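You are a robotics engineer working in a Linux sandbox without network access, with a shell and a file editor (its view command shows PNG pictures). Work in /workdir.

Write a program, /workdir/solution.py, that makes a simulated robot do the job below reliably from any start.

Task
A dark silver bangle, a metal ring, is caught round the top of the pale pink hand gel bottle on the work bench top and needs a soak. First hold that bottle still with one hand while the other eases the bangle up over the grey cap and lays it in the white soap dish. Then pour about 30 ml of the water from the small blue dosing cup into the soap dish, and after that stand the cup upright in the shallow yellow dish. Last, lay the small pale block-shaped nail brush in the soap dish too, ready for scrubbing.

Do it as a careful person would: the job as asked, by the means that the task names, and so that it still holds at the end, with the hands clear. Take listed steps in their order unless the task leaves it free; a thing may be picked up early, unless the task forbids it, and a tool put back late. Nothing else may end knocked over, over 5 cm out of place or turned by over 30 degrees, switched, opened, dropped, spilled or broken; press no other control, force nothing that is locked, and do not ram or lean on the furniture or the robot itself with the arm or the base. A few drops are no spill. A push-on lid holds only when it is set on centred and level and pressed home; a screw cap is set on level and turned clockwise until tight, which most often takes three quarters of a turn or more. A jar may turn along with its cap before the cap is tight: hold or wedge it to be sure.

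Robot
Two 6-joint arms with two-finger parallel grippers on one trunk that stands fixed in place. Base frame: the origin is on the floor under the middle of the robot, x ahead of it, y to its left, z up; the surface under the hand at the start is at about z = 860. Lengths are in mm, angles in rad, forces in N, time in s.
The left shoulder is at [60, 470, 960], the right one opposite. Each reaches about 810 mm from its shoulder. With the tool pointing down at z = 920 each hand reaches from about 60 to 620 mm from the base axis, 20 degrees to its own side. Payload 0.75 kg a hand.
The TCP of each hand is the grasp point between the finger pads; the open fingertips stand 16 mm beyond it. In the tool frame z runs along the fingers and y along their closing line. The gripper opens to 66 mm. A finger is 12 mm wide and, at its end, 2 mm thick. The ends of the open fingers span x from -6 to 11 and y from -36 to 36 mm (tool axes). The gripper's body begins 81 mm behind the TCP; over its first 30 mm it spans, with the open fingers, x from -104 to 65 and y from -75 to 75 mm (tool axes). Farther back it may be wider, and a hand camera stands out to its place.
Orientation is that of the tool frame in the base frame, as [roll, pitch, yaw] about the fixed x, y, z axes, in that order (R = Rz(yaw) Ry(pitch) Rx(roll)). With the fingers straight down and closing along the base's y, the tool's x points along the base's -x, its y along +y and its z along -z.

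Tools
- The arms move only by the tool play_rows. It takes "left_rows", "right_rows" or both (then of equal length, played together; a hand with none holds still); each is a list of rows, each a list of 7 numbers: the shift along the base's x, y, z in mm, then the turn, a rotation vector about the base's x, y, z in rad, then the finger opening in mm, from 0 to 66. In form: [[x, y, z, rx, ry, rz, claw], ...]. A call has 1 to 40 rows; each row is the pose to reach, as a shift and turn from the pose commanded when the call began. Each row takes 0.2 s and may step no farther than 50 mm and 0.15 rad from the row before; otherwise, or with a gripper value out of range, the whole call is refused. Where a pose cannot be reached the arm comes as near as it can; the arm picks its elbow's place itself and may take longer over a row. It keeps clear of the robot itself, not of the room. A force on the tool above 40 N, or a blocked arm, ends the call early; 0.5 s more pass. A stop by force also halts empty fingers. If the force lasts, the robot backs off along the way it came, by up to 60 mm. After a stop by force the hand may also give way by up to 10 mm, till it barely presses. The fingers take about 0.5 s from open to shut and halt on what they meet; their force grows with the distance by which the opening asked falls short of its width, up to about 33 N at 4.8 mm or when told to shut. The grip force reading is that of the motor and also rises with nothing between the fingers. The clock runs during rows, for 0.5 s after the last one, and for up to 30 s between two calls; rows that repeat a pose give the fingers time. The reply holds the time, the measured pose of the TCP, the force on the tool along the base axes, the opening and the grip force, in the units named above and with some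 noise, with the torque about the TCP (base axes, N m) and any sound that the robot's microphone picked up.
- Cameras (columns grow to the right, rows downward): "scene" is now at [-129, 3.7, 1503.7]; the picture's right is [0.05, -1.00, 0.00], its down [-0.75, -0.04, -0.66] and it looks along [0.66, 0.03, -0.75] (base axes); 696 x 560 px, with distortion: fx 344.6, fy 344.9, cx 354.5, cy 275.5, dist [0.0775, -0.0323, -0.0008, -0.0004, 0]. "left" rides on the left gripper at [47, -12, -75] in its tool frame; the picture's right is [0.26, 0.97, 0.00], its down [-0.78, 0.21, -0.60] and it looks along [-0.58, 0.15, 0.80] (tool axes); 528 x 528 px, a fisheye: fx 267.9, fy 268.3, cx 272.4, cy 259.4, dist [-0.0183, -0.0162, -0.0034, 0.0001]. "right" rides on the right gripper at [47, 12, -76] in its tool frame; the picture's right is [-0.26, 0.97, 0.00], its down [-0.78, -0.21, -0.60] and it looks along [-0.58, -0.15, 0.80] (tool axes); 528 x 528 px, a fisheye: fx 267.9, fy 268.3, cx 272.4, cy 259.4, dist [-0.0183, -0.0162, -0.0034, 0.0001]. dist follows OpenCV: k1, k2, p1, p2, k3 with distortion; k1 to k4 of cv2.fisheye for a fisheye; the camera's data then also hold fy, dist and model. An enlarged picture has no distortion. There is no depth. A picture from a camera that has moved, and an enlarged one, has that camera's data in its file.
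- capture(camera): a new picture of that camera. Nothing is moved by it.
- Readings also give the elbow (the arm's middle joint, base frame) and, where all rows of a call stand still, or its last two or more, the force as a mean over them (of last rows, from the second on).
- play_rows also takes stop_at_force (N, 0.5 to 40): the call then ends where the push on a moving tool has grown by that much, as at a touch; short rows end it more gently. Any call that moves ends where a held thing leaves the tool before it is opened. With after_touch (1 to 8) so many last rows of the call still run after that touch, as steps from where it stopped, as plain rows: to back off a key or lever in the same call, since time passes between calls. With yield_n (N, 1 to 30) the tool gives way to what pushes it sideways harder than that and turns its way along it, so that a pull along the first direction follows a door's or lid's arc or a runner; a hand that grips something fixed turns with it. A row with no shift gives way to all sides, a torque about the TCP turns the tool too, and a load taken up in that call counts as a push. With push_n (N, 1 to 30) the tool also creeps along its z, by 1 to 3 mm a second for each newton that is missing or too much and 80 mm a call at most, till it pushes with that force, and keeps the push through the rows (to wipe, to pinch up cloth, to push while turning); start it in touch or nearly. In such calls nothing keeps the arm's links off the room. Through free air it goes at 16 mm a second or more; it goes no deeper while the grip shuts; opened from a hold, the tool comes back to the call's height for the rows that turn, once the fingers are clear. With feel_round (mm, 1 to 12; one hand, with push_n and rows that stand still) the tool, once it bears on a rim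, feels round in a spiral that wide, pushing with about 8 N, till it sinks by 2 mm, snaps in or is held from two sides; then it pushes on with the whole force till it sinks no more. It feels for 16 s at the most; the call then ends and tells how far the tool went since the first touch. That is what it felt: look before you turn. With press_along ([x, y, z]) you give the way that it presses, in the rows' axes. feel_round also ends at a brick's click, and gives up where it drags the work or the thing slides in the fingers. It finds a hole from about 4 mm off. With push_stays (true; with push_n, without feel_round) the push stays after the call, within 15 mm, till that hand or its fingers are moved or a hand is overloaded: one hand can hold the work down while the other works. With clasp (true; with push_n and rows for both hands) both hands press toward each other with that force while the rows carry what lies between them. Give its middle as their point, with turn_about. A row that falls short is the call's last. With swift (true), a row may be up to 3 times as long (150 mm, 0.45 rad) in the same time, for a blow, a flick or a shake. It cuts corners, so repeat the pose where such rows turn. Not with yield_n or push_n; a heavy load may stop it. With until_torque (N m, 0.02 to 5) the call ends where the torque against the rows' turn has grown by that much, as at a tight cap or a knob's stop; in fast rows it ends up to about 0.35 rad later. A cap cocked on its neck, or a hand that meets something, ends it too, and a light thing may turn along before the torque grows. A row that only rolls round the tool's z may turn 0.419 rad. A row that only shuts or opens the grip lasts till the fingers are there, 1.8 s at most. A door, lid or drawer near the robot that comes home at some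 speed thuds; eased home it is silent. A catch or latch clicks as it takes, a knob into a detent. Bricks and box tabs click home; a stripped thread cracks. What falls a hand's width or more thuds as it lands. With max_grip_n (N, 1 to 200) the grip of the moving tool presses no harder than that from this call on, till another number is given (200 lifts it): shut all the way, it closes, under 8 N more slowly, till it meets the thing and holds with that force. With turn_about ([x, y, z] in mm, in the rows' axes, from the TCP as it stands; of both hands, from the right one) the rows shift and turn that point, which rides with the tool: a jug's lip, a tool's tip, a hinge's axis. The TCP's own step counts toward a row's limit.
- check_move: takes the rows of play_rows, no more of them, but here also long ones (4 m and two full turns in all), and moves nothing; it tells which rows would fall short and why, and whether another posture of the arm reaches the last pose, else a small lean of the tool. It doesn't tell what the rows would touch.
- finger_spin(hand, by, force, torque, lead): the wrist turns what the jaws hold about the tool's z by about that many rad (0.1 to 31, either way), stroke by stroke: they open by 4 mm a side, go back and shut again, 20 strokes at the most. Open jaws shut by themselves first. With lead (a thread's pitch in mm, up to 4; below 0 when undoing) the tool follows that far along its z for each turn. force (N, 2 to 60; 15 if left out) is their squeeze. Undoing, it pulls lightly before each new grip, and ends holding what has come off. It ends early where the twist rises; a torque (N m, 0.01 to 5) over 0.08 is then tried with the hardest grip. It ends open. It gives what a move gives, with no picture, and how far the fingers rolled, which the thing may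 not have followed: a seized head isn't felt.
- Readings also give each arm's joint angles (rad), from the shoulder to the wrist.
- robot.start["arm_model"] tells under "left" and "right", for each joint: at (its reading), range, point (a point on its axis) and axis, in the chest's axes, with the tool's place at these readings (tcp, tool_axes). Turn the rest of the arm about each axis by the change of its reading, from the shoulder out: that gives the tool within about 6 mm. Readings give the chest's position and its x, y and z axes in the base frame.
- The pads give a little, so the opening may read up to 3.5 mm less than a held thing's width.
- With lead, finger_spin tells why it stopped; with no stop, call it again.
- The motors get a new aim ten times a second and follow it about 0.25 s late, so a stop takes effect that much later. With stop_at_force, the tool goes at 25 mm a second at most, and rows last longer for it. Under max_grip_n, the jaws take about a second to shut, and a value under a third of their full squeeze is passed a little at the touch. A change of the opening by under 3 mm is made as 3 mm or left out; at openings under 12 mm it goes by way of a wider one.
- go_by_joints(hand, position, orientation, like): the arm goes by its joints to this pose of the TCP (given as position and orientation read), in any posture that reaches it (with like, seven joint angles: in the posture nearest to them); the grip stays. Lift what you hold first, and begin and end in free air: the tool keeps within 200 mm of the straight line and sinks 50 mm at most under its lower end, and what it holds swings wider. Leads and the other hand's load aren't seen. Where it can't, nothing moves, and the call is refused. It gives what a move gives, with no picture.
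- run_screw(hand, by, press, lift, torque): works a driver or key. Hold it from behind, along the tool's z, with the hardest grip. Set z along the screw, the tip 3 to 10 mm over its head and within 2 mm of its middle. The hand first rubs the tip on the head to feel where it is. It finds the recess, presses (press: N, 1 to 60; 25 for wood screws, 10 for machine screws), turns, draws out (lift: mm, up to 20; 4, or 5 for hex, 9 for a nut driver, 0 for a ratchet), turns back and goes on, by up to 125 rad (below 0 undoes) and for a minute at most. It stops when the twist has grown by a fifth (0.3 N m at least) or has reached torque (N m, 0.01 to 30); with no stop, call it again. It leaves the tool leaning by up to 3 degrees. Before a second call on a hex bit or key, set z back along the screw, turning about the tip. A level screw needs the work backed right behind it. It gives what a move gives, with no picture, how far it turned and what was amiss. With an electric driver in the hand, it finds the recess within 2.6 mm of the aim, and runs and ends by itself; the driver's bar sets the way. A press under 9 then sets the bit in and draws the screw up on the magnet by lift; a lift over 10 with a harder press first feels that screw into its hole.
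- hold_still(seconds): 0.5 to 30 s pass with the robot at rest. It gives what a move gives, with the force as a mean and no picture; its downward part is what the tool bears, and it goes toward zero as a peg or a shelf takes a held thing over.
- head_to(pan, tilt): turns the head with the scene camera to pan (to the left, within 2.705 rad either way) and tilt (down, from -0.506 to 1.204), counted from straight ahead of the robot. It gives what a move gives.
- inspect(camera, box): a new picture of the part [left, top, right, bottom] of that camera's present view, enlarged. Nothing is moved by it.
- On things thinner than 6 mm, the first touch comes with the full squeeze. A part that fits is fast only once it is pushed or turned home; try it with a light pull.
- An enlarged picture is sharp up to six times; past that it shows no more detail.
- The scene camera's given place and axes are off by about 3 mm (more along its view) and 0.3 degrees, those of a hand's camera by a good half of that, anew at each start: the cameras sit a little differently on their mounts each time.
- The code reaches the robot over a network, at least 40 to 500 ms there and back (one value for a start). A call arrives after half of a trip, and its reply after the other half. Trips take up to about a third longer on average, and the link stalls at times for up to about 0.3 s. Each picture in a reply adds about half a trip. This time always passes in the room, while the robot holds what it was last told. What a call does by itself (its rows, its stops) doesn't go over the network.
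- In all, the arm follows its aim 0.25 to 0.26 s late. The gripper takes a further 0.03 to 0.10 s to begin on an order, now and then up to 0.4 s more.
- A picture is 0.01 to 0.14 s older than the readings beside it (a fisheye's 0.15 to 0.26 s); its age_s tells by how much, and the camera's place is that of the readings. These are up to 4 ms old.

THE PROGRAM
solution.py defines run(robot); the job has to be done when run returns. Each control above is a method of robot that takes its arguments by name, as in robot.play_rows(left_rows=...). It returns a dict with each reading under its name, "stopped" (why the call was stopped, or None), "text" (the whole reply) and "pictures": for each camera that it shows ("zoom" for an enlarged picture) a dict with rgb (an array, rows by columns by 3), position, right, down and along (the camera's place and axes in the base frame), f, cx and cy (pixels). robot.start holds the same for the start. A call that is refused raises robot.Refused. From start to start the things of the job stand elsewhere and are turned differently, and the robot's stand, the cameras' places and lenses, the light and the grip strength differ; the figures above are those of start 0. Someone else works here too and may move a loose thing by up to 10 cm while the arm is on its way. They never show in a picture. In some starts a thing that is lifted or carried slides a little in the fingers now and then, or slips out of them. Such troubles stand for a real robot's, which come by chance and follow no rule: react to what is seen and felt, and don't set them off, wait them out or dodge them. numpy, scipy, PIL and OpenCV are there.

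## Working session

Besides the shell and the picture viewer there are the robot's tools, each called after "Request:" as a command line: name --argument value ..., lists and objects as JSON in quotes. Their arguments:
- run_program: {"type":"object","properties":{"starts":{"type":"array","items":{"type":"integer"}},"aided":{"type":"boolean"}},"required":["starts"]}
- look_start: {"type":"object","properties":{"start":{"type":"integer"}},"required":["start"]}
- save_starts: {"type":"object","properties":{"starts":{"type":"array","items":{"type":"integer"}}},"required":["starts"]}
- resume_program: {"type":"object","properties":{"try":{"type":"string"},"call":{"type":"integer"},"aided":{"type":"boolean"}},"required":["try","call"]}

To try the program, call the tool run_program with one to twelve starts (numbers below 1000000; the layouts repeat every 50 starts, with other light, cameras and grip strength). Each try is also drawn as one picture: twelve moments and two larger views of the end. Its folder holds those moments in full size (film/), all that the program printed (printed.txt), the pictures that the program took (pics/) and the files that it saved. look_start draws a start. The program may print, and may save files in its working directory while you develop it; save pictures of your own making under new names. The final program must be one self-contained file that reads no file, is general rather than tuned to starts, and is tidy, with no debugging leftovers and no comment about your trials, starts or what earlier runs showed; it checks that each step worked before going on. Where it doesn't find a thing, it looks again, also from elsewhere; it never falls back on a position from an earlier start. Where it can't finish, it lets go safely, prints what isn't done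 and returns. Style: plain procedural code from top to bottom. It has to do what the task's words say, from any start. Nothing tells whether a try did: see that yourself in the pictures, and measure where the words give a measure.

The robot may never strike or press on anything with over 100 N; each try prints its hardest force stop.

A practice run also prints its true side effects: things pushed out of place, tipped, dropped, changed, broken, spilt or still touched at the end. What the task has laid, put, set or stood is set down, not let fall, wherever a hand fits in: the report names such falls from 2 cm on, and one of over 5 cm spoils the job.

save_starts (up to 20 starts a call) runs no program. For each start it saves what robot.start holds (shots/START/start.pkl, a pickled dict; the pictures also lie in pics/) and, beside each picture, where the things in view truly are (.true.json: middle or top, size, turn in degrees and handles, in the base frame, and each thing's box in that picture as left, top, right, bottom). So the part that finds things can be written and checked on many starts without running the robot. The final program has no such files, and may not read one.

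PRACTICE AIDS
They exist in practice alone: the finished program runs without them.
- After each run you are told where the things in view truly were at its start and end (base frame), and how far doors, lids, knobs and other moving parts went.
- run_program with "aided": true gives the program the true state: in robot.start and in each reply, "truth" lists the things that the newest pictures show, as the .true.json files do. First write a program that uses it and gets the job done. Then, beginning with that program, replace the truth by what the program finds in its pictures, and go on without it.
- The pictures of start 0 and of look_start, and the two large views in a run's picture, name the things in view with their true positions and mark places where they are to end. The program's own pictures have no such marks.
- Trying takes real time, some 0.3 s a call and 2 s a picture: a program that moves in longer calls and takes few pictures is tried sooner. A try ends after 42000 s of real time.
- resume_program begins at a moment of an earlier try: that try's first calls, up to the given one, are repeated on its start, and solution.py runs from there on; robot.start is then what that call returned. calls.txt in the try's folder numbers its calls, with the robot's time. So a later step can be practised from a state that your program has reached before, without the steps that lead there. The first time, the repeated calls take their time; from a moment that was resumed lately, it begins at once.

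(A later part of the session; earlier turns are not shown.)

```bash
cd /workdir; cat src/b_see.py; ls runs | tail -30; cat runs/021_start410/log.txt | head -150
```

```text
# ---------------------------------------------------------------- pictures

def view_of(picture):
    """A picture with its camera's pose and, for each pixel, how well it has each colour."""
    view = dict(picture)
    axes = Rotation.from_matrix(np.stack([picture[k] for k in ("right", "down", "along")], 1))
    view["pose"] = pose_of(picture["position"], axes.as_matrix())
    view["smooth"] = cv2.GaussianBlur(picture["rgb"].astype(np.float32), (0, 0), 0.8)
    red, green, blue = cv2.split(np.log(view["smooth"] + 6))
    warm, gold = red - green, green - blue
    wood = (abs(warm - 0.2) < 0.17) & (abs(gold - 0.39) < 0.17) & (green > 4.3)
    if wood.mean() > 0.05:
        warm = warm + np.clip(0.2 - np.median(warm[wood]), -0.1, 0.1)
        gold = gold + np.clip(0.38 - np.median(gold[wood]), -0.1, 0.1)
    light = green - (np.median(green[wood]) if wood.mean() > 0.05 else 5.2)
    lit = ramp(light, -1.0, -0.7)
    pale = ramp(gold, 0.28, 0.16) * ramp(warm + gold, -0.27, -0.15) * lit
    neutral = pale * ramp(warm, 0.17, 0.1)
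    view["bare"] = np.float32(np.hypot(warm - 0.2, gold - 0.38) < 0.17)
    wooden = view["bare"] * ramp(light, -0.6, -0.4)
    view["colour"] = {
        "blue": ramp(warm + gold, -0.08, -0.28) * ramp(light, -1.6, -1.2),
        "yellow": ramp(gold - 2 * warm, 0.12, 0.32) * ramp(gold, 0.2, 0.3) * lit,
        "pale": pale,
        "pink": ramp(gold, 0.17, 0.08) * ramp(warm, 0.07, 0.15) * lit,
        "grey": neutral,
        "white": neutral * ramp(light, -0.35, -0.1),
        "dark": ramp(light, -0.45, -0.85),
        "wooden": wooden,
        "raised": wooden * ramp(green - cv2.GaussianBlur(green, (0, 0), 2), -0.025, 0.025),
    }
    view["blueness"] = blue - red
    view["black"] = (light < -0.85) & (warm + gold > -0.2)
    view["hidden"] = np.zeros(wood.shape, np.uint8)
    return view


def ramp(values, zero, one):
    return np.clip((values - zero) / (one - zero), 0, 1).astype(np.float32)


def project(view, points):
    x, y, z = ((np.atleast_2d(points) - view["pose"][:3, 3]) @ view["pose"][:3, :3]).T
    k = view.get("dist")
    if view.get("model") == "fisheye":
        radius = np.hypot(x, y) + 1e-9
        angle = np.minimum(np.arctan2(radius, z), 1.45)
        scale = angle * np.polyval([k[3], k[2], k[1], k[0], 1], angle ** 2) / radius
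        x, y = x * scale, y * scale
    else:
        x, y = x / np.maximum(z, 1), y / np.maximum(z, 1)
        if k is not None:
            r2 = np.minimum(x * x + y * y, 2.5)
            scale = np.polyval([k[4], k[1], k[0], 1], r2)
            x, y = (x * scale + 2 * k[2] * x * y + k[3] * (r2 + 2 * x * x),
                    y * scale + 2 * k[3] * x * y + k[2] * (r2 + 2 * y * y))
    return np.stack([view["f"] * x + view["cx"], view.get("fy", view["f"]) * y + view["cy"]], 1)


def sampled(image, pixels, outside=0):
    pixels = np.clip(pixels, -9999, 9999).astype(np.float32)
    return cv2.remap(image, pixels[..., 0], pixels[..., 1], cv2.INTER_LINEAR,
                     borderValue=(outside,) * 3)


def hide(view, points):
    """Leave out the part of a view that a convex solid covers."""
    pixels = np.clip(project(view, points), -9999, 9999).astype(np.int32)
    cv2.fillConvexPoly(view["hidden"], cv2.convexHull(pixels), 1)


# ---------------------------------------------------------------- finding things by colour

def patch(points, hole=None):
    """A flat convex patch, with or without a hole, as height and polygons."""
    return points[0, 2], [points[:, :2]] + ([] if hole is None else [hole[:, :2]])


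PATCHES = {
    "bottle": [("grey", 0.3, patch(circle(12, BOTTLE_HEIGHT))),
               ("grey", -0.2, patch(circle(29, BOTTLE_HEIGHT), circle(22, 0))),
               ("pale", 0.4, patch(circle(24, 40))),
               ("pale", -0.3, patch(circle(56, 30), circle(46, 0))),
               ("pink", 0.4, patch(circle(27, 25))),
               ("pink", 0.3, patch(circle(20, 70)))],
    "cup": [("blue", 0.6, patch(circle(25, CUP_HEIGHT), circle(17, 0))),
            ("blue", 0.5, patch(circle(19, 20))),
            ("blue", -1.0, patch(circle(56, 30), circle(44, 0)))],
    "soap dish": [("white", 1.0, patch(oval(55, 43, SOAP_HEIGHT), oval(36, 26, 0))),
                  ("white", -1.0, patch(oval(70, 58, SOAP_HEIGHT), oval(60, 48, 0)))],
    "yellow dish": [("yellow", 1.0, patch(rounded_box(118, 88, 26, YELLOW_HEIGHT),
                                          rounded_box(90, 60, 15, 0))),
                    ("yellow", -1.0, patch(rounded_box(144, 114, 36, YELLOW_HEIGHT),
                                           rounded_box(124, 94, 28, 0)))],
    "brush": [("white", 1.0, patch(rounded_box(42, 16, 1, BRUSH_HEIGHT))),
              ("pale", -1.5, patch(rounded_box(66, 40, 8, BRUSH_HEIGHT),
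                                   rounded_box(52, 26, 3, 0)))],
    "back of brush": [("raised", 1.0, patch(rounded_box(42, 16, 1, BRUSH_HEIGHT))),
                      ("raised", -1.0, patch(rounded_box(60, 34, 6, 5), rounded_box(50, 24, 3, 0))),
                      ("wooden", 1.0, patch(rounded_box(60, 34, 6, 5), rounded_box(50, 24, 3, 0)))],
    "bangle": [("dark", 1.3, patch(circle(33, 0), circle(27, 0))),
               ("dark", -0.6, patch(circle(22, 0), circle(14, 0))),
               ("dark", -0.9, patch(circle(46, 0), circle(39, 0)))],
}
OBLONG = ("soap dish", "yellow dish", "brush", "back of brush")
SURE = {"bottle": 0.42, "bangle": 0.42, "cup": 0.47, "soap dish": 0.45, "yellow dish": 0.42,
        "brush": 0.6}


def candidates(view, name, area, level=BENCH, cell=2.0):
    """The places in an area that look most like the thing, as (likeness, pose), best first."""
    margin = 76
    xs = np.arange(area[0] - margin, area[1] + margin, cell)
    ys = np.arange(area[2] - margin, area[3] + margin, cell)
    grid = np.stack([*np.meshgrid(xs, ys), np.full((len(ys), len(xs)), level)], -1)
    layers = [sampled(view["colour"][colour] * (view["hidden"] == 0),
                      project(view, grid.reshape(-1, 3) + z * UP).reshape(len(ys), len(xs), 2))
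              for colour, _, (z, _) in PATCHES[name]]
    yaws = np.radians(np.arange(0, 180, 10) if name in OBLONG else [0])
    half = int(margin / cell)
    scores = np.zeros((len(yaws), len(ys), len(xs)), np.float32)
    for score, yaw in zip(scores, yaws):
        for layer, (_, weight, (_, polygons)) in zip(layers, PATCHES[name]):
            kernel = np.zeros((2 * half + 1, 2 * half + 1), np.float32)
            corners = [(p @ turned(yaw * UP)[:2, :2].T / cell + half) * 16 for p in polygons]
            cv2.fillPoly(kernel, [c.astype(np.int32) for c in corners], 1.0, shift=4)
            score += weight * cv2.filter2D(layer, -1, kernel / kernel.sum())
    best = np.pad(scores.max(0)[half:-half, half:-half], half, constant_values=-1)
    found = []
    for _ in range(3):
        row, column = np.unravel_index(best.argmax(), best.shape)
        yaw = yaws[scores[:, row, column].argmax()]
        found.append((float(best[row, column]), pose_of(grid[row, column], turned(yaw * UP))))
        cv2.circle(best, (int(column), int(row)), int(30 / cell), -1, -1)
    return found


# ---------------------------------------------------------------- outlines
# An outline is a list of (points, tangents, colour). The colour, where one is named, lies on
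# the side to the right of the tangent as the picture shows it.

def hull_outline(points, eye, colour, count=60):
    axis = unit(points.mean(0) - eye)
    across = unit(np.cross(axis, [0.31, 0.53, 0.79]))
    flat = (points - eye) @ np.stack([across, np.cross(axis, across)], 1)
    flat *= 1000 / np.maximum((points - eye) @ axis, 1)[:, None]
    order = cv2.convexHull(flat.astype(np.float32), returnPoints=False).ravel()
    order = np.r_[order, order[0]]
    path = np.r_[0, np.cumsum(np.linalg.norm(np.diff(flat[order], axis=0), axis=1))]
    at = (np.arange(count) + 0.5) / count * path[-1]
    edge = np.searchsorted(path, at) - 1
    start, end = points[order[edge]], points[order[edge + 1]]
    share = (at - path[edge]) / (path[edge + 1] - path[edge])
    return start + share[:, None] * (end - start), unit(end - start), colour


def line_outline(start, end, colour, count):
    share = np.linspace(0.1, 0.9, count)[:, None]
    return start + share * (end - start), np.tile(unit(end - start), (count, 1)), colour


def part(curve, keep):
    return curve[0][keep], curve[1][keep], curve[2]


def ring_outline(eye):
    centres = circle(RING_RADIUS, 0, 56)
    along = unit(np.cross(UP, centres))
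    toward = eye - centres
    toward -= along * np.sum(toward * along, 1, keepdims=True)
    sine = np.minimum(RING_TUBE / np.linalg.norm(toward, axis=1, keepdims=True), 0.9)
    aside = np.cross(along, unit(toward)) * np.sqrt(1 - sine ** 2)
    curves = []
    for side in (1, -1):
        points = centres + RING_TUBE * (unit(toward) * sine + side * aside)
        passing = np.linalg.norm(np.cross(unit(points - eye)[:, None], centres - eye), axis=2)
        curves.append(part((points, -side * along, "dark"), passing.min(1) > RING_TUBE - 0.2))
    return curves


def outline(name, eye):
    """The edges that a thing shows to an eye, in the thing's own frame."""
    if name == "bangle":
        return ring_outline(eye)
    if name == "front of bangle":
        return [part(curve, curve[0][:, :2] @ unit(eye[:2]) > -8) for curve in ring_outline(eye)]
    if name == "bottle":
        cap = np.vstack([circle(CAP_RADIUS, 120.5), circle(CAP_RADIUS, BOTTLE_HEIGHT - 0.3)])
        body = hull_outline(np.vstack([circle(27, 0.3), circle(BOTTLE_RADIUS, 2.5),
                                       circle(BOTTLE_RADIUS, 80)]), eye, None, 130)
        return [hull_outline(cap, eye, None, 50), part(body, body[0][:, 2] < 79)]
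    if name == "cup":
        solid = np.vstack([circle(CUP_RIM_RADIUS, CUP_HEIGHT), circle(CUP_FOOT_RADIUS, 1)])
        curves = [hull_outline(solid, eye, "blue", 90)]
        if eye[2] > CUP_HEIGHT + 10:
            curves.append(hull_outline(circle(CUP_MOUTH_RADIUS, CUP_HEIGHT), eye, None))
        return curves
    if name == "soap dish":
        outer = hull_outline(oval(*SOAP_AXES, SOAP_HEIGHT), eye, "grey", 100)
        inner = hull_outline(oval(*np.subtract(SOAP_AXES, SOAP_WALL), SOAP_HEIGHT), eye, None, 80)
        outward = [np.sum(unit(np.cross(c[1], -UP))[:, :2] * unit(eye - c[0])[:, :2], 1)
                   for c in (outer, inner)]
        return [part(outer, outward[0] < 0.12), part(inner, outward[1] > 0.12)]
    if name == "yellow dish":
        solid = np.vstack([rounded_box(119.5, 89.5, 26, z) for z in (17.5, YELLOW_HEIGHT)])
        return [hull_outline(solid, eye, "yellow", 100)]
    if name == "brush" and eye[2] < 0:
        solid = np.vstack([rounded_box(49, 23, 2, z) for z in (1, 6)])
        return [hull_outline(solid, eye, None, 70)]
    if name == "brush":
        solid = np.vstack([rounded_box(44, 18, 0.3, z) for z in (10.5, BRUSH_HEIGHT)])
        return [hull_outline(solid, eye, "grey", 70)]
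    curves = []
    for side in (-1, 1):
        tip, middle, root = (finger_corners(side, OPEN, back) for back in (0, 25, 45))
        for start, end, count in ((root[0], tip[0], 20), (tip[0], tip[2], 10),
                                  (tip[3], middle[3], 14)):
            curves.append(line_outline(*(start, end)[::side], "dark", count))
    return curves


# ---------------------------------------------------------------- aligning outlines with edges

def edges_near(view, points, tangents, colour, radius):
    """For outline points: the distance in mm to the edge beside each, the change of that
    distance with a shift of the point, the edge's strength and whether the point is in sight."""
    pixels = project(view, points)
    along = unit(project(view, points + 0.1 * tangents) - pixels)
    normal = np.stack([along[:, 1], -along[:, 0]], 1)
    slope = np.stack([np.sum((project(view, points + step) - pixels) * normal, 1)
                      for step in 0.1 * np.eye(3)], 1) / 0.1
    scale = np.linalg.norm(slope, axis=1) + 1e-9
    scope = float(np.clip(radius * np.median(scale), 1.5, 60))
    offsets = np.arange(-np.ceil(scope) - 3, np.ceil(scope) + 3.1, 0.5)
    lines = pixels[:, None] + normal[:, None] * offsets[None, :, None]
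    shade = sum(sampled(view["smooth"], lines + k * along[:, None]) for k in (-2, 0, 2)) / 3
    strength = np.zeros(lines.shape[:2])
    strength[:, 1:-1] = np.linalg.norm(shade[:, 2:] - shade[:, :-2], axis=2)
    strength = strength / (strength + 6)
    if colour:
        share = sampled(view["colour"][colour], lines)
        fall = np.zeros_like(strength)
        fall[:, 5:-5] = np.clip(share[:, :-10] - share[:, 10:], 0, 1)
        strength *= cv2.blur(fall, (3, 1)) if radius > 1.2 else 0.5 + 0.5 * fall.max(1)[:, None]
    rows = np.arange(len(points))
    peak = (strength[:, 1:-1] >= strength[:, :-2]) & (strength[:, 1:-1] >= strength[:, 2:])
    nearness = np.exp(-0.5 * (offsets / scope) ** 2) * (abs(offsets) <= scope)
    merit = strength[:, 1:-1] * peak * nearness[1:-1]
    best = merit.argmax(1) + 1
    before, top, after = (strength[rows, best + k] for k in (-1, 0, 1))
    offset = offsets[best] + 0.25 * np.clip((after - before) / (2 * top - before - after + 1e-9),
                                            -1, 1)
    beside = lines[:, abs(offsets) <= 3]
    blocked = view["hidden"] if colour == "dark" else view["hidden"] | view["black"]
    in_sight = sampled(blocked, beside, 1).max(1) == 0
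    weight = top * (merit.max(1) > 0) * in_sight
    return offset / scale, slope / scale[:, None], weight, in_sight, 1 / scale


def align(view, things, pivot, spread, scope):
    """The rigid motion that lays the outlines of things, given as (name, pose), on the edges
    in a view. spread tells how far it is likely to shift along and turn about the base axes
    at the pivot. Also returns the share of the outlines in sight that is matched."""
    spread = np.maximum(spread, 1e-5)
    state, motion = np.zeros(6), np.eye(4)
    for radius in np.geomspace(scope, 0.7, 9):
        found = []
        for number, (name, pose) in enumerate(things):
            pose = motion @ pose
            eye = carried(inverse(pose), view["pose"][:3, 3])
            for points, tangents, colour in outline(name, eye):
                if len(points):
                    points, tangents = carried(pose, points), tangents @ pose[:3, :3].T
                    found.append((points, np.full(len(points), number),
                                  *edges_near(view, points, tangents, colour, radius)))
        points, owner, miss, slope, weight, in_sight, pixel = map(np.concatenate, zip(*found))
        jacobian = np.hstack([slope, np.cross(points - pivot - state[:3], slope)])
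        noise = np.maximum(0.25 * radius, np.maximum(0.25, 0.5 * pixel))
        change = np.zeros(6)
        for _ in range(4):
            left = (miss - jacobian @ change) / noise
            trust = weight ** 2 / (1 + left ** 2) / noise ** 2 * (2 if radius > 1.2 else 0.5)
< truncated lines 283-338 >
...7.7 -1.3 -1.3] [ 0.1 -1.8 -0.5] joints [ 0.2  0.  -0.   0.4 -1.3  0.6] cart [ 1.9  0.6 -2. ]
 28.1 #13 move soak_bangle/hold_bottle r to [ 471.5 -169.    83.1] miss(tool) [-2.3  1.6 -1.5] 0.2deg w 66.1 F [1.9 2.4 6.5]
 28.1 #14 FIT 7 soak_bangle/hold_bottle/look bottle match 0.69 d [5.6 3.2 6.1] rot [ 1.6 -1.7 -0. ] search 28
 28.1 #14    err r [ -0.   -5.3 -10. ] [-2.2  0.1 -1.1] joints [-0.2  0.1  0.1  1.  -2.6 -0.5] cart [-3. -2. -2.]
 32.1 #15 move soak_bangle/hold_bottle r to [ 480.5 -144.2   72.4] miss(tool) [ 2.3 -0.2 -0.1] 0.4deg w 66.1 F [-12.6  -5.8   3.8]
 32.1 #16 FIT 8 soak_bangle/hold_bottle/look bottle match 0.65 d [ 1.1  1.1 -0.4] rot [ 0.5 -0.6 -0. ] search 18
 32.1 #16    err r [-1.2 -5.7 -9.8] [-2.3  0.4 -1.2] joints [-0.2  0.1  0.1  1.  -2.7 -0.6] cart [-4.  -2.6 -1.3]
 35.5 #17 move soak_bangle/hold_bottle r to [ 495.3 -103.7   55. ] miss(tool) [ 2.7  0.6 -0.1] 0.3deg w 66.1 F [-11.8  -8.2   5. ]
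 37.2 #18 CLAW soak_bangle/hold_bottle/grip r 0.0 15 -> 55.7 grip 12.1
 37.2 #18 plan soak_bangle/ease_off_bottle l cost 0.0 az -63 lean 54 reach 551
 37.2 #18 plan soak_bangle/ease_off_bottle/lookout l cost 0.3 az -63 lean 54 reach 515
 40.7 #19 move soak_bangle/ease_off_bottle/travel l to [374.  230.3 246.1] miss(tool) [ 2.8 -3.3  1.8] 0.9deg w 23.8 F [-0.4  2.2  4.7]
 44.7 #20 move soak_bangle/ease_off_bottle/travel l to [447.  -20.2 200. ] miss(tool) [ 1.  -7.9  8.5] 1.8deg w 23.8 F [-14.6  12.6  -4. ]
 44.7 #20 move soak_bangle/ease_off_bottle/travel l to [447.  -20.2 200. ] miss(tool) [ 1.  -7.9  8.5] 1.8deg w 23.8 F [-14.6  12.6  -4. ]
 44.7 #21 FIT 9 soak_bangle/ease_off_bottle/look front of bangle match 0.74 d [-4.4  6.7  1.4] rot [-1.6 -0.2 -0. ] search 45
 44.7 #21    err l [ 3.7 -6.7 -0.9] [ 0.4 -0.4 -0.1] joints [ 0.2  0.1 -0.  -0.3 -0.3 -0.1] cart [ 3.7 -5.7 -0.9]
 51.8 #22 move soak_bangle/ease_off_bottle l to [461.7 -46.4 122.2] miss(tool) [-1.2 -1.9 -1.3] 0.2deg w 23.8 F [ 2.5 -1.6  7.1]
 51.8 #23 FIT 10 soak_bangle/ease_off_bottle/look front of bangle match 0.67 d [0.3 0.8 1.1] rot [-1.6 -0.4  0. ] search 20
 51.8 #23    err l [ 3.3 -7.4 -1.5] [ 0.8 -0.5 -0.3] joints [ 0.2  0.1 -0.  -0.4 -0.3 -0.2] cart [ 3.9 -6.3 -1.1]
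 55.1 #24 move soak_bangle/ease_off_bottle l to [471.7 -65.8 106.3] miss(tool) [-0.2  1.1  1.6] 0.5deg w 23.8 F [-12.7  13.9  -0.6]
 55.1 #25 FIT 11 soak_bangle/ease_off_bottle/look front of bangle match 0.71 d [ 0.7 -0.6 -0.3] rot [-0.1 -0.   0. ] search 18
 55.1 #25    err l [ 2.6 -7.1 -1.3] [ 0.7 -0.5 -0.2] joints [ 0.2  0.1  0.  -0.4 -0.4 -0.2] cart [ 3.2 -5.7 -1. ]
 58.1 #26 move soak_bangle/ease_off_bottle l to [474.6 -71.6 101.6] miss(tool) [ 0.2  0.7 -1.2] 0.6deg w 23.5 F [-14.   16.7   0.2]
 59.1 #27 CLAW soak_bangle/ease_off_bottle/take/grip l 0.0 25 -> 9.2 grip 20.6
 62.0 #28 move soak_bangle/ease_off_bottle l to [473.9 -70.2 157.6] miss(tool) [ 0.2 -2.6  5.1] 0.6deg w 9.2 F [ 0.8 -1.4 -8.8]
 62.0 #28 plan soak_bangle/lay_in_soap_dish/rise l cost 0.3 az -63 lean 53 reach 551
 63.2 #29 move soak_bangle/lay_in_soap_dish/rise l to [454.  -51.2 200. ] miss(tool) [0.7 2.3 0. ] 0.3deg w 9.2 F [ 16.2 -16.4   1.1]
 63.2 #29 plan soak_bangle/lay_in_soap_dish/plan l cost 6.3 az -15 lean 24 reach 521
 63.2 #29 plan soak_bangle/lay_in_soap_dish/lookout l cost 0.3 az -15 lean 24 reach 540
 66.9 #30 move soak_bangle/lay_in_soap_dish/travel l to [414.1  80.2 200. ] miss(tool) [-0.5  1.3 -9. ] 1.6deg w 9.2 F [-3.1  5.2 -9. ]
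 66.9 #31 HOLD 12 soak_bangle/lay_in_soap_dish/look bangle matches 0.70>0.90 d [0.2 1.1 0. ] rot [ 0.7  2.5 -1.2] w 9.2
 66.9 #31 FIT 13 soak_bangle/lay_in_soap_dish/look soap dish match 0.92 d [-5.7  0.9  3.9] rot [-0.5  3.2  3.9] search 28
 66.9 #31    err l [ 6.  -7.2 -3.6] [ 0.8 -1.3 -1.6] joints [ 0.4  0.1  0.  -0.8 -0.8 -0.4] cart [ 5.4 -3.7 -4.7]
 71.8 #32 move soak_bangle/lay_in_soap_dish l to [441.2  67.4 101.4] miss(tool) [ 2.6 -2.   0.5] 0.4deg w 9.2 F [ 0.9 -1.9  6.4]
 71.8 #33 HOLD 14 soak_bangle/lay_in_soap_dish/look bangle matches 0.50>0.84 d [-0.1 -0.9  1.7] rot [ 2.6 -0.3 -0. ] w 9.2
 71.8 #33 FIT 15 soak_bangle/lay_in_soap_dish/look soap dish match 0.90 d [-0.6 -0.8  0.6] rot [ 0.3  3.1 -1.2] search 20
 71.8 #33    err l [ 5.5 -6.8 -4.6] [ 0.7 -1.7 -1.4] joints [ 0.4  0.  -0.  -0.7 -0.8 -0.1] cart [ 5.  -3.2 -5.7]
 71.8 #33 plan soak_bangle/lay_in_soap_dish/plan l cost 5.4 az -15 lean 24 reach 519
 75.8 #34 move soak_bangle/lay_in_soap_dish l to [436.4  67.9  52.9] miss(tool) [ 0.7  0.  -1.1] 0.3deg w 9.2 F [ 1.7 -1.   5.9]
 78.0 #35 CLAW soak_bangle/lay_in_soap_dish/release l 13.7 None -> 13.4 grip 0.1
 79.0 #36 CLAW soak_bangle/lay_in_soap_dish/release l 18.2 None -> 18.2 grip 0.1
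 80.6 #37 move soak_bangle/lay_in_soap_dish/release l to [416.8  74.1  99.7] miss(tool) [-2.6  1.4  2.3] 0.3deg w 18.2 F [ 1.2 -0.8 -8.6]
 81.6 #38 CLAW soak_bangle/let_go_of_bottle/release r 66.0 None -> 65.8 grip 0.1
 83.2 #39 move soak_bangle/let_go_of_bottle/release r to [ 479.5 -151.1   72.5] miss(tool) [-0.5  1.9 -0.4] 0.5deg w 65.8 F [14.1  6.6 -7.7]
 83.2 #39 plan soak_bangle/survey/park/rise l cost 0.0 az -15 lean 24 reach 548
 84.8 #40 move soak_bangle/survey/park/rise l to [418.3  70.9 200. ] miss(tool) [-1.3  1.7 -0.8] 0.5deg w 18.2 F [-11.5  16.7  -9.6]
 89.6 #41 move soak_bangle/survey/park/travel l to [300. 480. 290.] miss(tool) [ -0.6   1.9 -11.8] 1.2deg w 18.2 F [ 2.2 -2.  -5.9]
 89.6 #41 plan soak_bangle/survey/park/rise r cost 0.0 az 70 lean 68 reach 422
 91.6 #42 move soak_bangle/survey/park/rise r to [ 477.6 -150.7  200. ] miss(tool) [-0.6 -3.7  0.7] 0.7deg w 65.8 F [ 0.5  0.7 -8.8]
 96.2 #43 move soak_bangle/survey/park/travel r to [ 300. -480.  290.] miss(tool) [ -0.5   1.1 -10.1] 1.0deg w 65.8 F [ -9.4   1.  -12.3]
 96.2 #44 FIT 16 soak_bangle/survey/unmoved bottle match 0.69 d [7.2 1.  0. ] rot [-0. -0.  0.] search 0
 96.2 #45 FIT 17 soak_bangle/survey/find/seen_from_head/placed bottle match 0.52 d [ 4.   1.4 -0. ] rot [-0. -0.  0.] search 27
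 96.2 #46 FIT 18 soak_bangle/survey/find/seen_from_head/placed soap dish match 0.63 d [-0.1 -3.1  0. ] rot [0.  0.  9.1] search 27
 96.2 #47 FIT 19 soak_bangle/survey/find/seen_on_bottle bangle match 0.11 d [-0.4 -0.  -0.4] rot [-1.8  0.1 -0. ] search 0
 96.2 #47 FIT 20 soak_bangle/survey/find/seen_on_bottle bangle match 0.10 d [ 0.  -0.1  0. ] rot [ 1.5 -1.6 -0. ] search 0
 96.2 #47 FIT 21 soak_bangle/survey/find/seen_on_bottle bangle match 0.12 d [-0.4 -0.3 -0.4] rot [0.1 0.4 0. ] search 0
 96.2 #47 FIT 22 soak_bangle/survey/find/seen_on_bottle bangle match 0.10 d [-0.  -0.3  0. ] rot [0.2 0.1 0. ] search 0
 96.2 #47 FIT 23 soak_bangle/survey/find/seen_on_bottle bangle match 0.10 d [-0.1  0.4 -0.1] rot [-0.6 -0.  -0. ] search 0
 96.2 #47 FIT 24 soak_bangle/survey/find/seen_on_bottle bangle match 0.07 d [ 0.1 -0.2  0.1] rot [-2.   0.7 -0. ] search 0
 96.2 #47 FIT 25 soak_bangle/survey/find/seen_on_bottle bangle match 0.10 d [-0.3 -0.4 -0.2] rot [-1.8 -0.  -0. ] search 0
 96.2 #47 FIT 26 soak_bangle/survey/find/seen_on_bottle bangle match 0.09 d [-0.2 -0.  -0.2] rot [ 1.5  0.4 -0. ] search 0
 96.2 #47 FIT 27 soak_bangle/survey/find/seen_on_bottle bangle match 0.12 d [-0.1 -0.3 -0.1] rot [0.6 0.5 0. ] search 0
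 96.2 #48 INDISH bangle True
 96.2 #48 FIT 28 soak_bangle/survey/unmoved cup match 0.79 d [ 1.8  1.1 -0. ] rot [-0.  0.  0.] search 0
 96.2 #48 FIT 29 soak_bangle/survey/unmoved yellow dish match 0.93 d [0. 1. 0.] rot [ 0.  -0.  -0.2] search 0
 96.2 #48 FIT 30 soak_bangle/survey/unmoved brush match 0.95 d [1.3 0.7 0. ] rot [-0.  -0.  -0.5] search 0
 96.2 #48 THINGS {'bottle': [499, -102, 0], 'soap dish': [466, 61, 0], 'cup': [514, 309, 0], 'yellow dish': [348, 237, 0], 'brush': [336, -141, 0], 'bangle': [466, 61, 12]}
 96.2 #49 FIT 31 pour_water/survey/unmoved bottle match 0.70 d [ 3.  -0.4  0. ] rot [-0. -0.  0.] search 0
 96.2 #50 FIT 32 pour_water/survey/find/seen_from_head/placed soap dish match 0.62 d [ 0.1 -0.1 -0. ] rot [-0.   0.   0.5] search 27
 96.2 #51 FIT 33 pour_water/survey/find/seen_from_head/placed cup match 0.80 d [ 0. -0.  0.] rot [ 0. -0. -0.] search 27
 96.2 #51 FIT 34 pour_water/survey/unmoved yellow dish match 0.93 d [0. 1. 0.] rot [ 0.  -0.  -0.1] search 0
 96.2 #51 FIT 35 pour_water/survey/unmoved brush match 0.94 d [1.3 0.7 0. ] rot [-0.  -0.  -0.5] search 0
 96.2 #51 THINGS {'bottle': [499, -102, 0], 'soap dish': [466, 61, 0], 'cup': [514, 309, 0], 'yellow dish': [348, 237, 0], 'brush': [336, -141, 0], 'bangle': [466, 61, 12]}
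 96.2 #52 FIT 36 pour_water/measure_standing_water cup match 0.80 d [0. 0. 0.] rot [ 0. -0. -0.] search 0
 96.2 #52 WATER 44.4 tilt 0.0
 96.2 #52 plan pour_water/take_cup l cost 0.2 az -40 lean 51 reach 345
 96.2 #52 plan pour_water/take_cup/lookout l cost 0.5 az -40 lean 51 reach 393
108.8 #53 move pour_water/take_cup/travel l to [444.  363.1 200. ] miss(tool) [ 4.7 -0.5  3.3] 1.0deg w 65.8 F [-0.4  0.1  7.3]
108.8 #54 FIT 37 pour_water/take_cup/look cup match 0.75 d [ 4.7 -0.8 -5.9] rot [ 1.5 -1.4  0. ] search 31
108.8 #54    err l [ 4.3 -1.8 -1.1] [ 1.  -1.1 -0.6] joints [ 0.2  0.1 -0.  -0.6 -0.7  0.1] cart [ 2.4 -2.3 -0.9]
112.7 #55 move pour_water/take_cup l to [468.6 345.9  85.2] miss(tool) [-0.1 -1.  -0.3] 0.5deg w 65.8 F [1.2 1.6 5.9]
112.7 #56 FIT 38 pour_water/take_cup/look cup match 0.75 d [ 2.8 -2.6 -1.3] rot [ 0.9 -0.8 -0. ] search 22
112.7 #56    err l [ 0.4  0.3 -1.6] [ 1.  -0.4 -0.4] joints [ 0.2  0.1  0.  -0.6 -0.9  0.3] cart [-0.1 -1.2  0.6]
115.5 #57 move pour_water/take_cup l to [485.6 331.8  67.3] miss(tool) [ 0.4 -1.   0.6] 0.2deg w 65.8 F [-11.2   3.    3.1]
115.5 #58 FIT 39 pour_water/take_cup/look cup match 0.77 d [-0.2 -0.1  0.2] rot [ 0.8 -0.5  0. ] search 18
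115.5 #58    err l [ 0.4  0.5 -1.9] [ 0.9 -0.3 -0.4] joints [ 0.2  0.1  0.  -0.6 -0.9  0.5] cart [ 0.2 -0.9  0.4]
118.8 #59 move pour_water/take_cup l to [513.5 308.8  38. ] miss(tool) [ 1.1  0.1 -0.3] 0.5deg w 65.8 F [-11.6   4.4   4.6]
120.7 #60 CLAW pour_water/take_cup/take/grip l 0.0 12 -> 46.2 grip 12.2
123.1 #61 move pour_water/take_cup l to [514.4 308.7  67.5] miss(tool) [ 2.3 -1.2  1.6] 0.7deg w 46.8 F [ 0.4 -1.9 -7.4]
123.1 #62 HOLD 40 pour_water/take_cup cup matches 0.30>0.74 d [10.7  0.3  4.7] rot [  1.  -13.5   1.2] w 46.8
123.1 #62 plan pour_water/pour/pouring l cost 1.7 az -35 lean 29 reach 531
123.1 #62 plan pour_water/pour/rise l cost 0.0 az -40 lean 50 reach 410
126.8 #63 move pour_water/pour/rise l to [513.4 308.  200. ] miss(tool) [-0.3  2.2  2.4] 0.5deg w 46.8 F [ 2.5 -0.5 -8.9]
126.8 #63 plan pour_water/pour/lookout l cost 0.2 az -35 lean 29 reach 543
130.9 #64 move pour_water/pour/travel l to [464.8  76.6 200. ] miss(tool) [ 0.6 -0.7  2.6] 1.0deg w 46.8 F [-13.8  16.4  -9.7]
130.9 #65 HOLD 41 pour_water/pour/look cup matches 0.81>0.84 kept w 46.8
130.9 #65 FIT 42 pour_water/pour/look soap dish match 0.93 d [-4.   4.1  5.6] rot [-4.   1.8 -5.9] search 26
130.9 #65    err l [ 3.4 -7.4 -2.6] [ 0.1 -1.8  1.3] joints [-0.1  0.2  0.  -0.4 -0.9  1.1] cart [-0.4 -6.8 -2.1]
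134.8 #66 move pour_water/pour l to [488.6  58.2 108.4] miss(tool) [3.1 0.7 0.4] 0.3deg w 46.8 F [ 0.7 -2.3  6.4]
134.8 #67 HOLD 43 pour_water/pour/look cup matches 0.78>0.80 kept w 46.8
134.8 #67 FIT 44 pour_water/pour/look soap dish match 0.98 d [-0.9  0.  -0.9] rot [-2.3  0.4 -3.7] search 19
134.8 #67    err l [ 4.2 -7.4 -2. ] [ 0.5 -1.7  2. ] joints [-0.2  0.2  0.1 -0.3 -0.9  1.4] cart [-0.  -8.  -1.4]
134.8 #67 plan pour_water/pour/pouring l cost 0.1 az -35 lean 29 reach 531
141.0 #68 move pour_water/pour l to [488.1  60.  106.9] miss(tool) [ 2.1 -2.2  2.6] 2.4deg w 46.8 F [-15.6  13.9  -3.7]
147.2 #69 move pour_water/pour l to [487.8  60.7 105. ] miss(tool) [-1.6  1.  -1. ] 1.7deg w 46.8 F [-3.9  2.6 -7.5]
150.8 #70 move pour_water/pour l to [487.4  59.6 106.5] miss(tool) [ 2.4  1.5 -1.3] 0.7deg w 46.8 F [  9.2 -10.3  -1.9]
156.4 #71 move pour_water/pour l to [488.1  60.  106.9] miss(tool) [ 0.1 -0.6  0.4] 0.9deg w 46.8 F [ 15.8 -14.6  -0.7]
156.4 #71 move pour_water/pour l to [488.1  60.  106.9] miss(tool) [ 0.1 -0.6  0.4] 0.9deg w 46.8 F [ 15.8 -14.6  -0.7]
156.4 #71 move pour_water/pour l to [488.1  60.  106.9] miss(tool) [ 0.1 -0.6  0.4] 0.9deg w 46.8 F [ 15.8 -14.6  -0.7]
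160.5 #72 move pour_water/pour l to [488.2  60.2 106.6] miss(tool) [-0.5  1.9 -5.6] 2.6deg w 46.8 F [-4.6  6.3 -6.7]
164.7 #73 move pour_water/pour l to [488.1  60.  106.9] miss(tool) [-4.2  0.4 -6.1] 1.6deg w 46.8 F [ 7.3 -7.1  2.5]
164.7 #73 move pour_water/pour l to [488.1  60.  106.9] miss(tool) [-4.2  0.4 -6.1] 1.6deg w 46.8 F [ 7.3 -7.1  2.5]
164.7 #73 plan pour_water/measure_held_water/rise l cost 0.3 az -31 lean 29 reach 544
166.8 #74 move pour_water/measure_held_water/rise l to [467.6  81.  200. ] miss(tool) [ 1.8  0.3 11.8] 1.3deg w 46.8 F [ 1.1 -0.9 -8.8]
166.8 #74 plan pour_water/measure_held_water l cost 0.0 az -66 lean 48 reach 546
172.3 #75 move pour_water/measure_held_water/travel l to [290. 150. 200.] miss(tool) [-4.8  0.8 -6.9] 1.7deg w 46.8 F [  8.7 -10.5   2.4]
172.3 #77 FIT 45 pour_water/measure_held_water cup match 0.90 d [-6.3  2.3  4.5] rot [0.1 0.7 1.2] search 27
172.3 #77 WATER 19.6 tilt 19.3
172.3 #77 plan pour_water/pour/pouring l cost 1.9 az -65 lean 29 reach 534
172.3 #77 plan pour_water/pour/lookout l cost 0.3 az -65 lean 29 reach 547
179.2 #78 move pour_water/pour/travel l to [452.9  65.4 200. ] miss(tool) [2.  0.2 7.4] 0.7deg w 45.4 F [-15.   12.9  -7.8]
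179.2 #79 HOLD 46 pour_water/pour/look cup matches 0.39>0.79 d [ 0.   0.6 -4.5] rot [-1.2 -1.5 -0. ] w 45.4
179.2 #79 FIT 47 pour_water/pour/look soap dish match 0.89 d [0.5 2.8 2.8] rot [-1.4  2.9 -4.3] search 32
179.2 #79    err l [  2.1 -10.9  -5. ] [ 1.1 -2.2  3.5] joints [-0.2  0.2  0.1 -0.4 -1.   1.6] cart [ -3.1 -11.6  -4.1]
183.8 #80 move pour_water/pour l to [468.   39.4 108.4] miss(tool) [ 3.1 -1.5  0.2] 0.7deg w 45.4 F [ 2.5 -1.8  6.2]
183.8 #81 HOLD 48 pour_water/pour/look cup matches 0.77>0.76 kept w 45.4
183.8 #81 FIT 49 pour_water/pour/look soap dish match 0.87 d [-2.6 -1.6 -1.4] rot [-0.2  1.  -3.8] search 20
183.8 #81    err l [ 5.  -8.9 -3.9] [ 1.1 -2.   4.2] joints [-0.4  0.1  0.1 -0.3 -1.1  1.9] cart [ -1.4 -10.6  -3.4]
183.8 #81 plan pour_water/pour/pouring l cost 0.2 az -65 lean 28 reach 540
187.3 #82 move pour_water/pour/settle l to [470.1  37.7 104. ] miss(tool) [-1.4  0.7  0.2] 0.6deg w 45.4 F [-16.3  14.4  -4.3]
194.4 #83 move pour_water/pour l to [471.2  36.8 104.5] miss(tool) [ 0.5 -0.   0.6] 3.3deg w 45.4 F [-13.8  12.9  -3.2]
200.6 #84 move pour_water/pour l to [471.2  36.8 104.5] miss(tool) [-1.4 -0.7  0.3] 0.8deg w 44.5 F [ 7.2 -8.8 -3.2]
204.6 #85 move pour_water/pour l to [471.7  37.3 104.2] miss(tool) [ 0.2 -2.2 -7.9] 2.1deg w 44.5 F [-8.2  6.3 -7. ]
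208.8 #86 move pour_water/pour l to [471.2  36.8 104.5] miss(tool) [-2.6 -0.6 -3.4] 1.5deg w 44.5 F [-15.9  13.8  -4.7]
208.8 #86 move pour_water/pour l to [471.2  36.8 104.5] miss(tool) [-2.6 -0.6 -3.4] 1.5deg w 44.5 F [-15.9  13.8  -4.7]
208.8 #86 plan pour_water/measure_held_water/rise l cost 0.4 az -68 lean 28 reach 555
```

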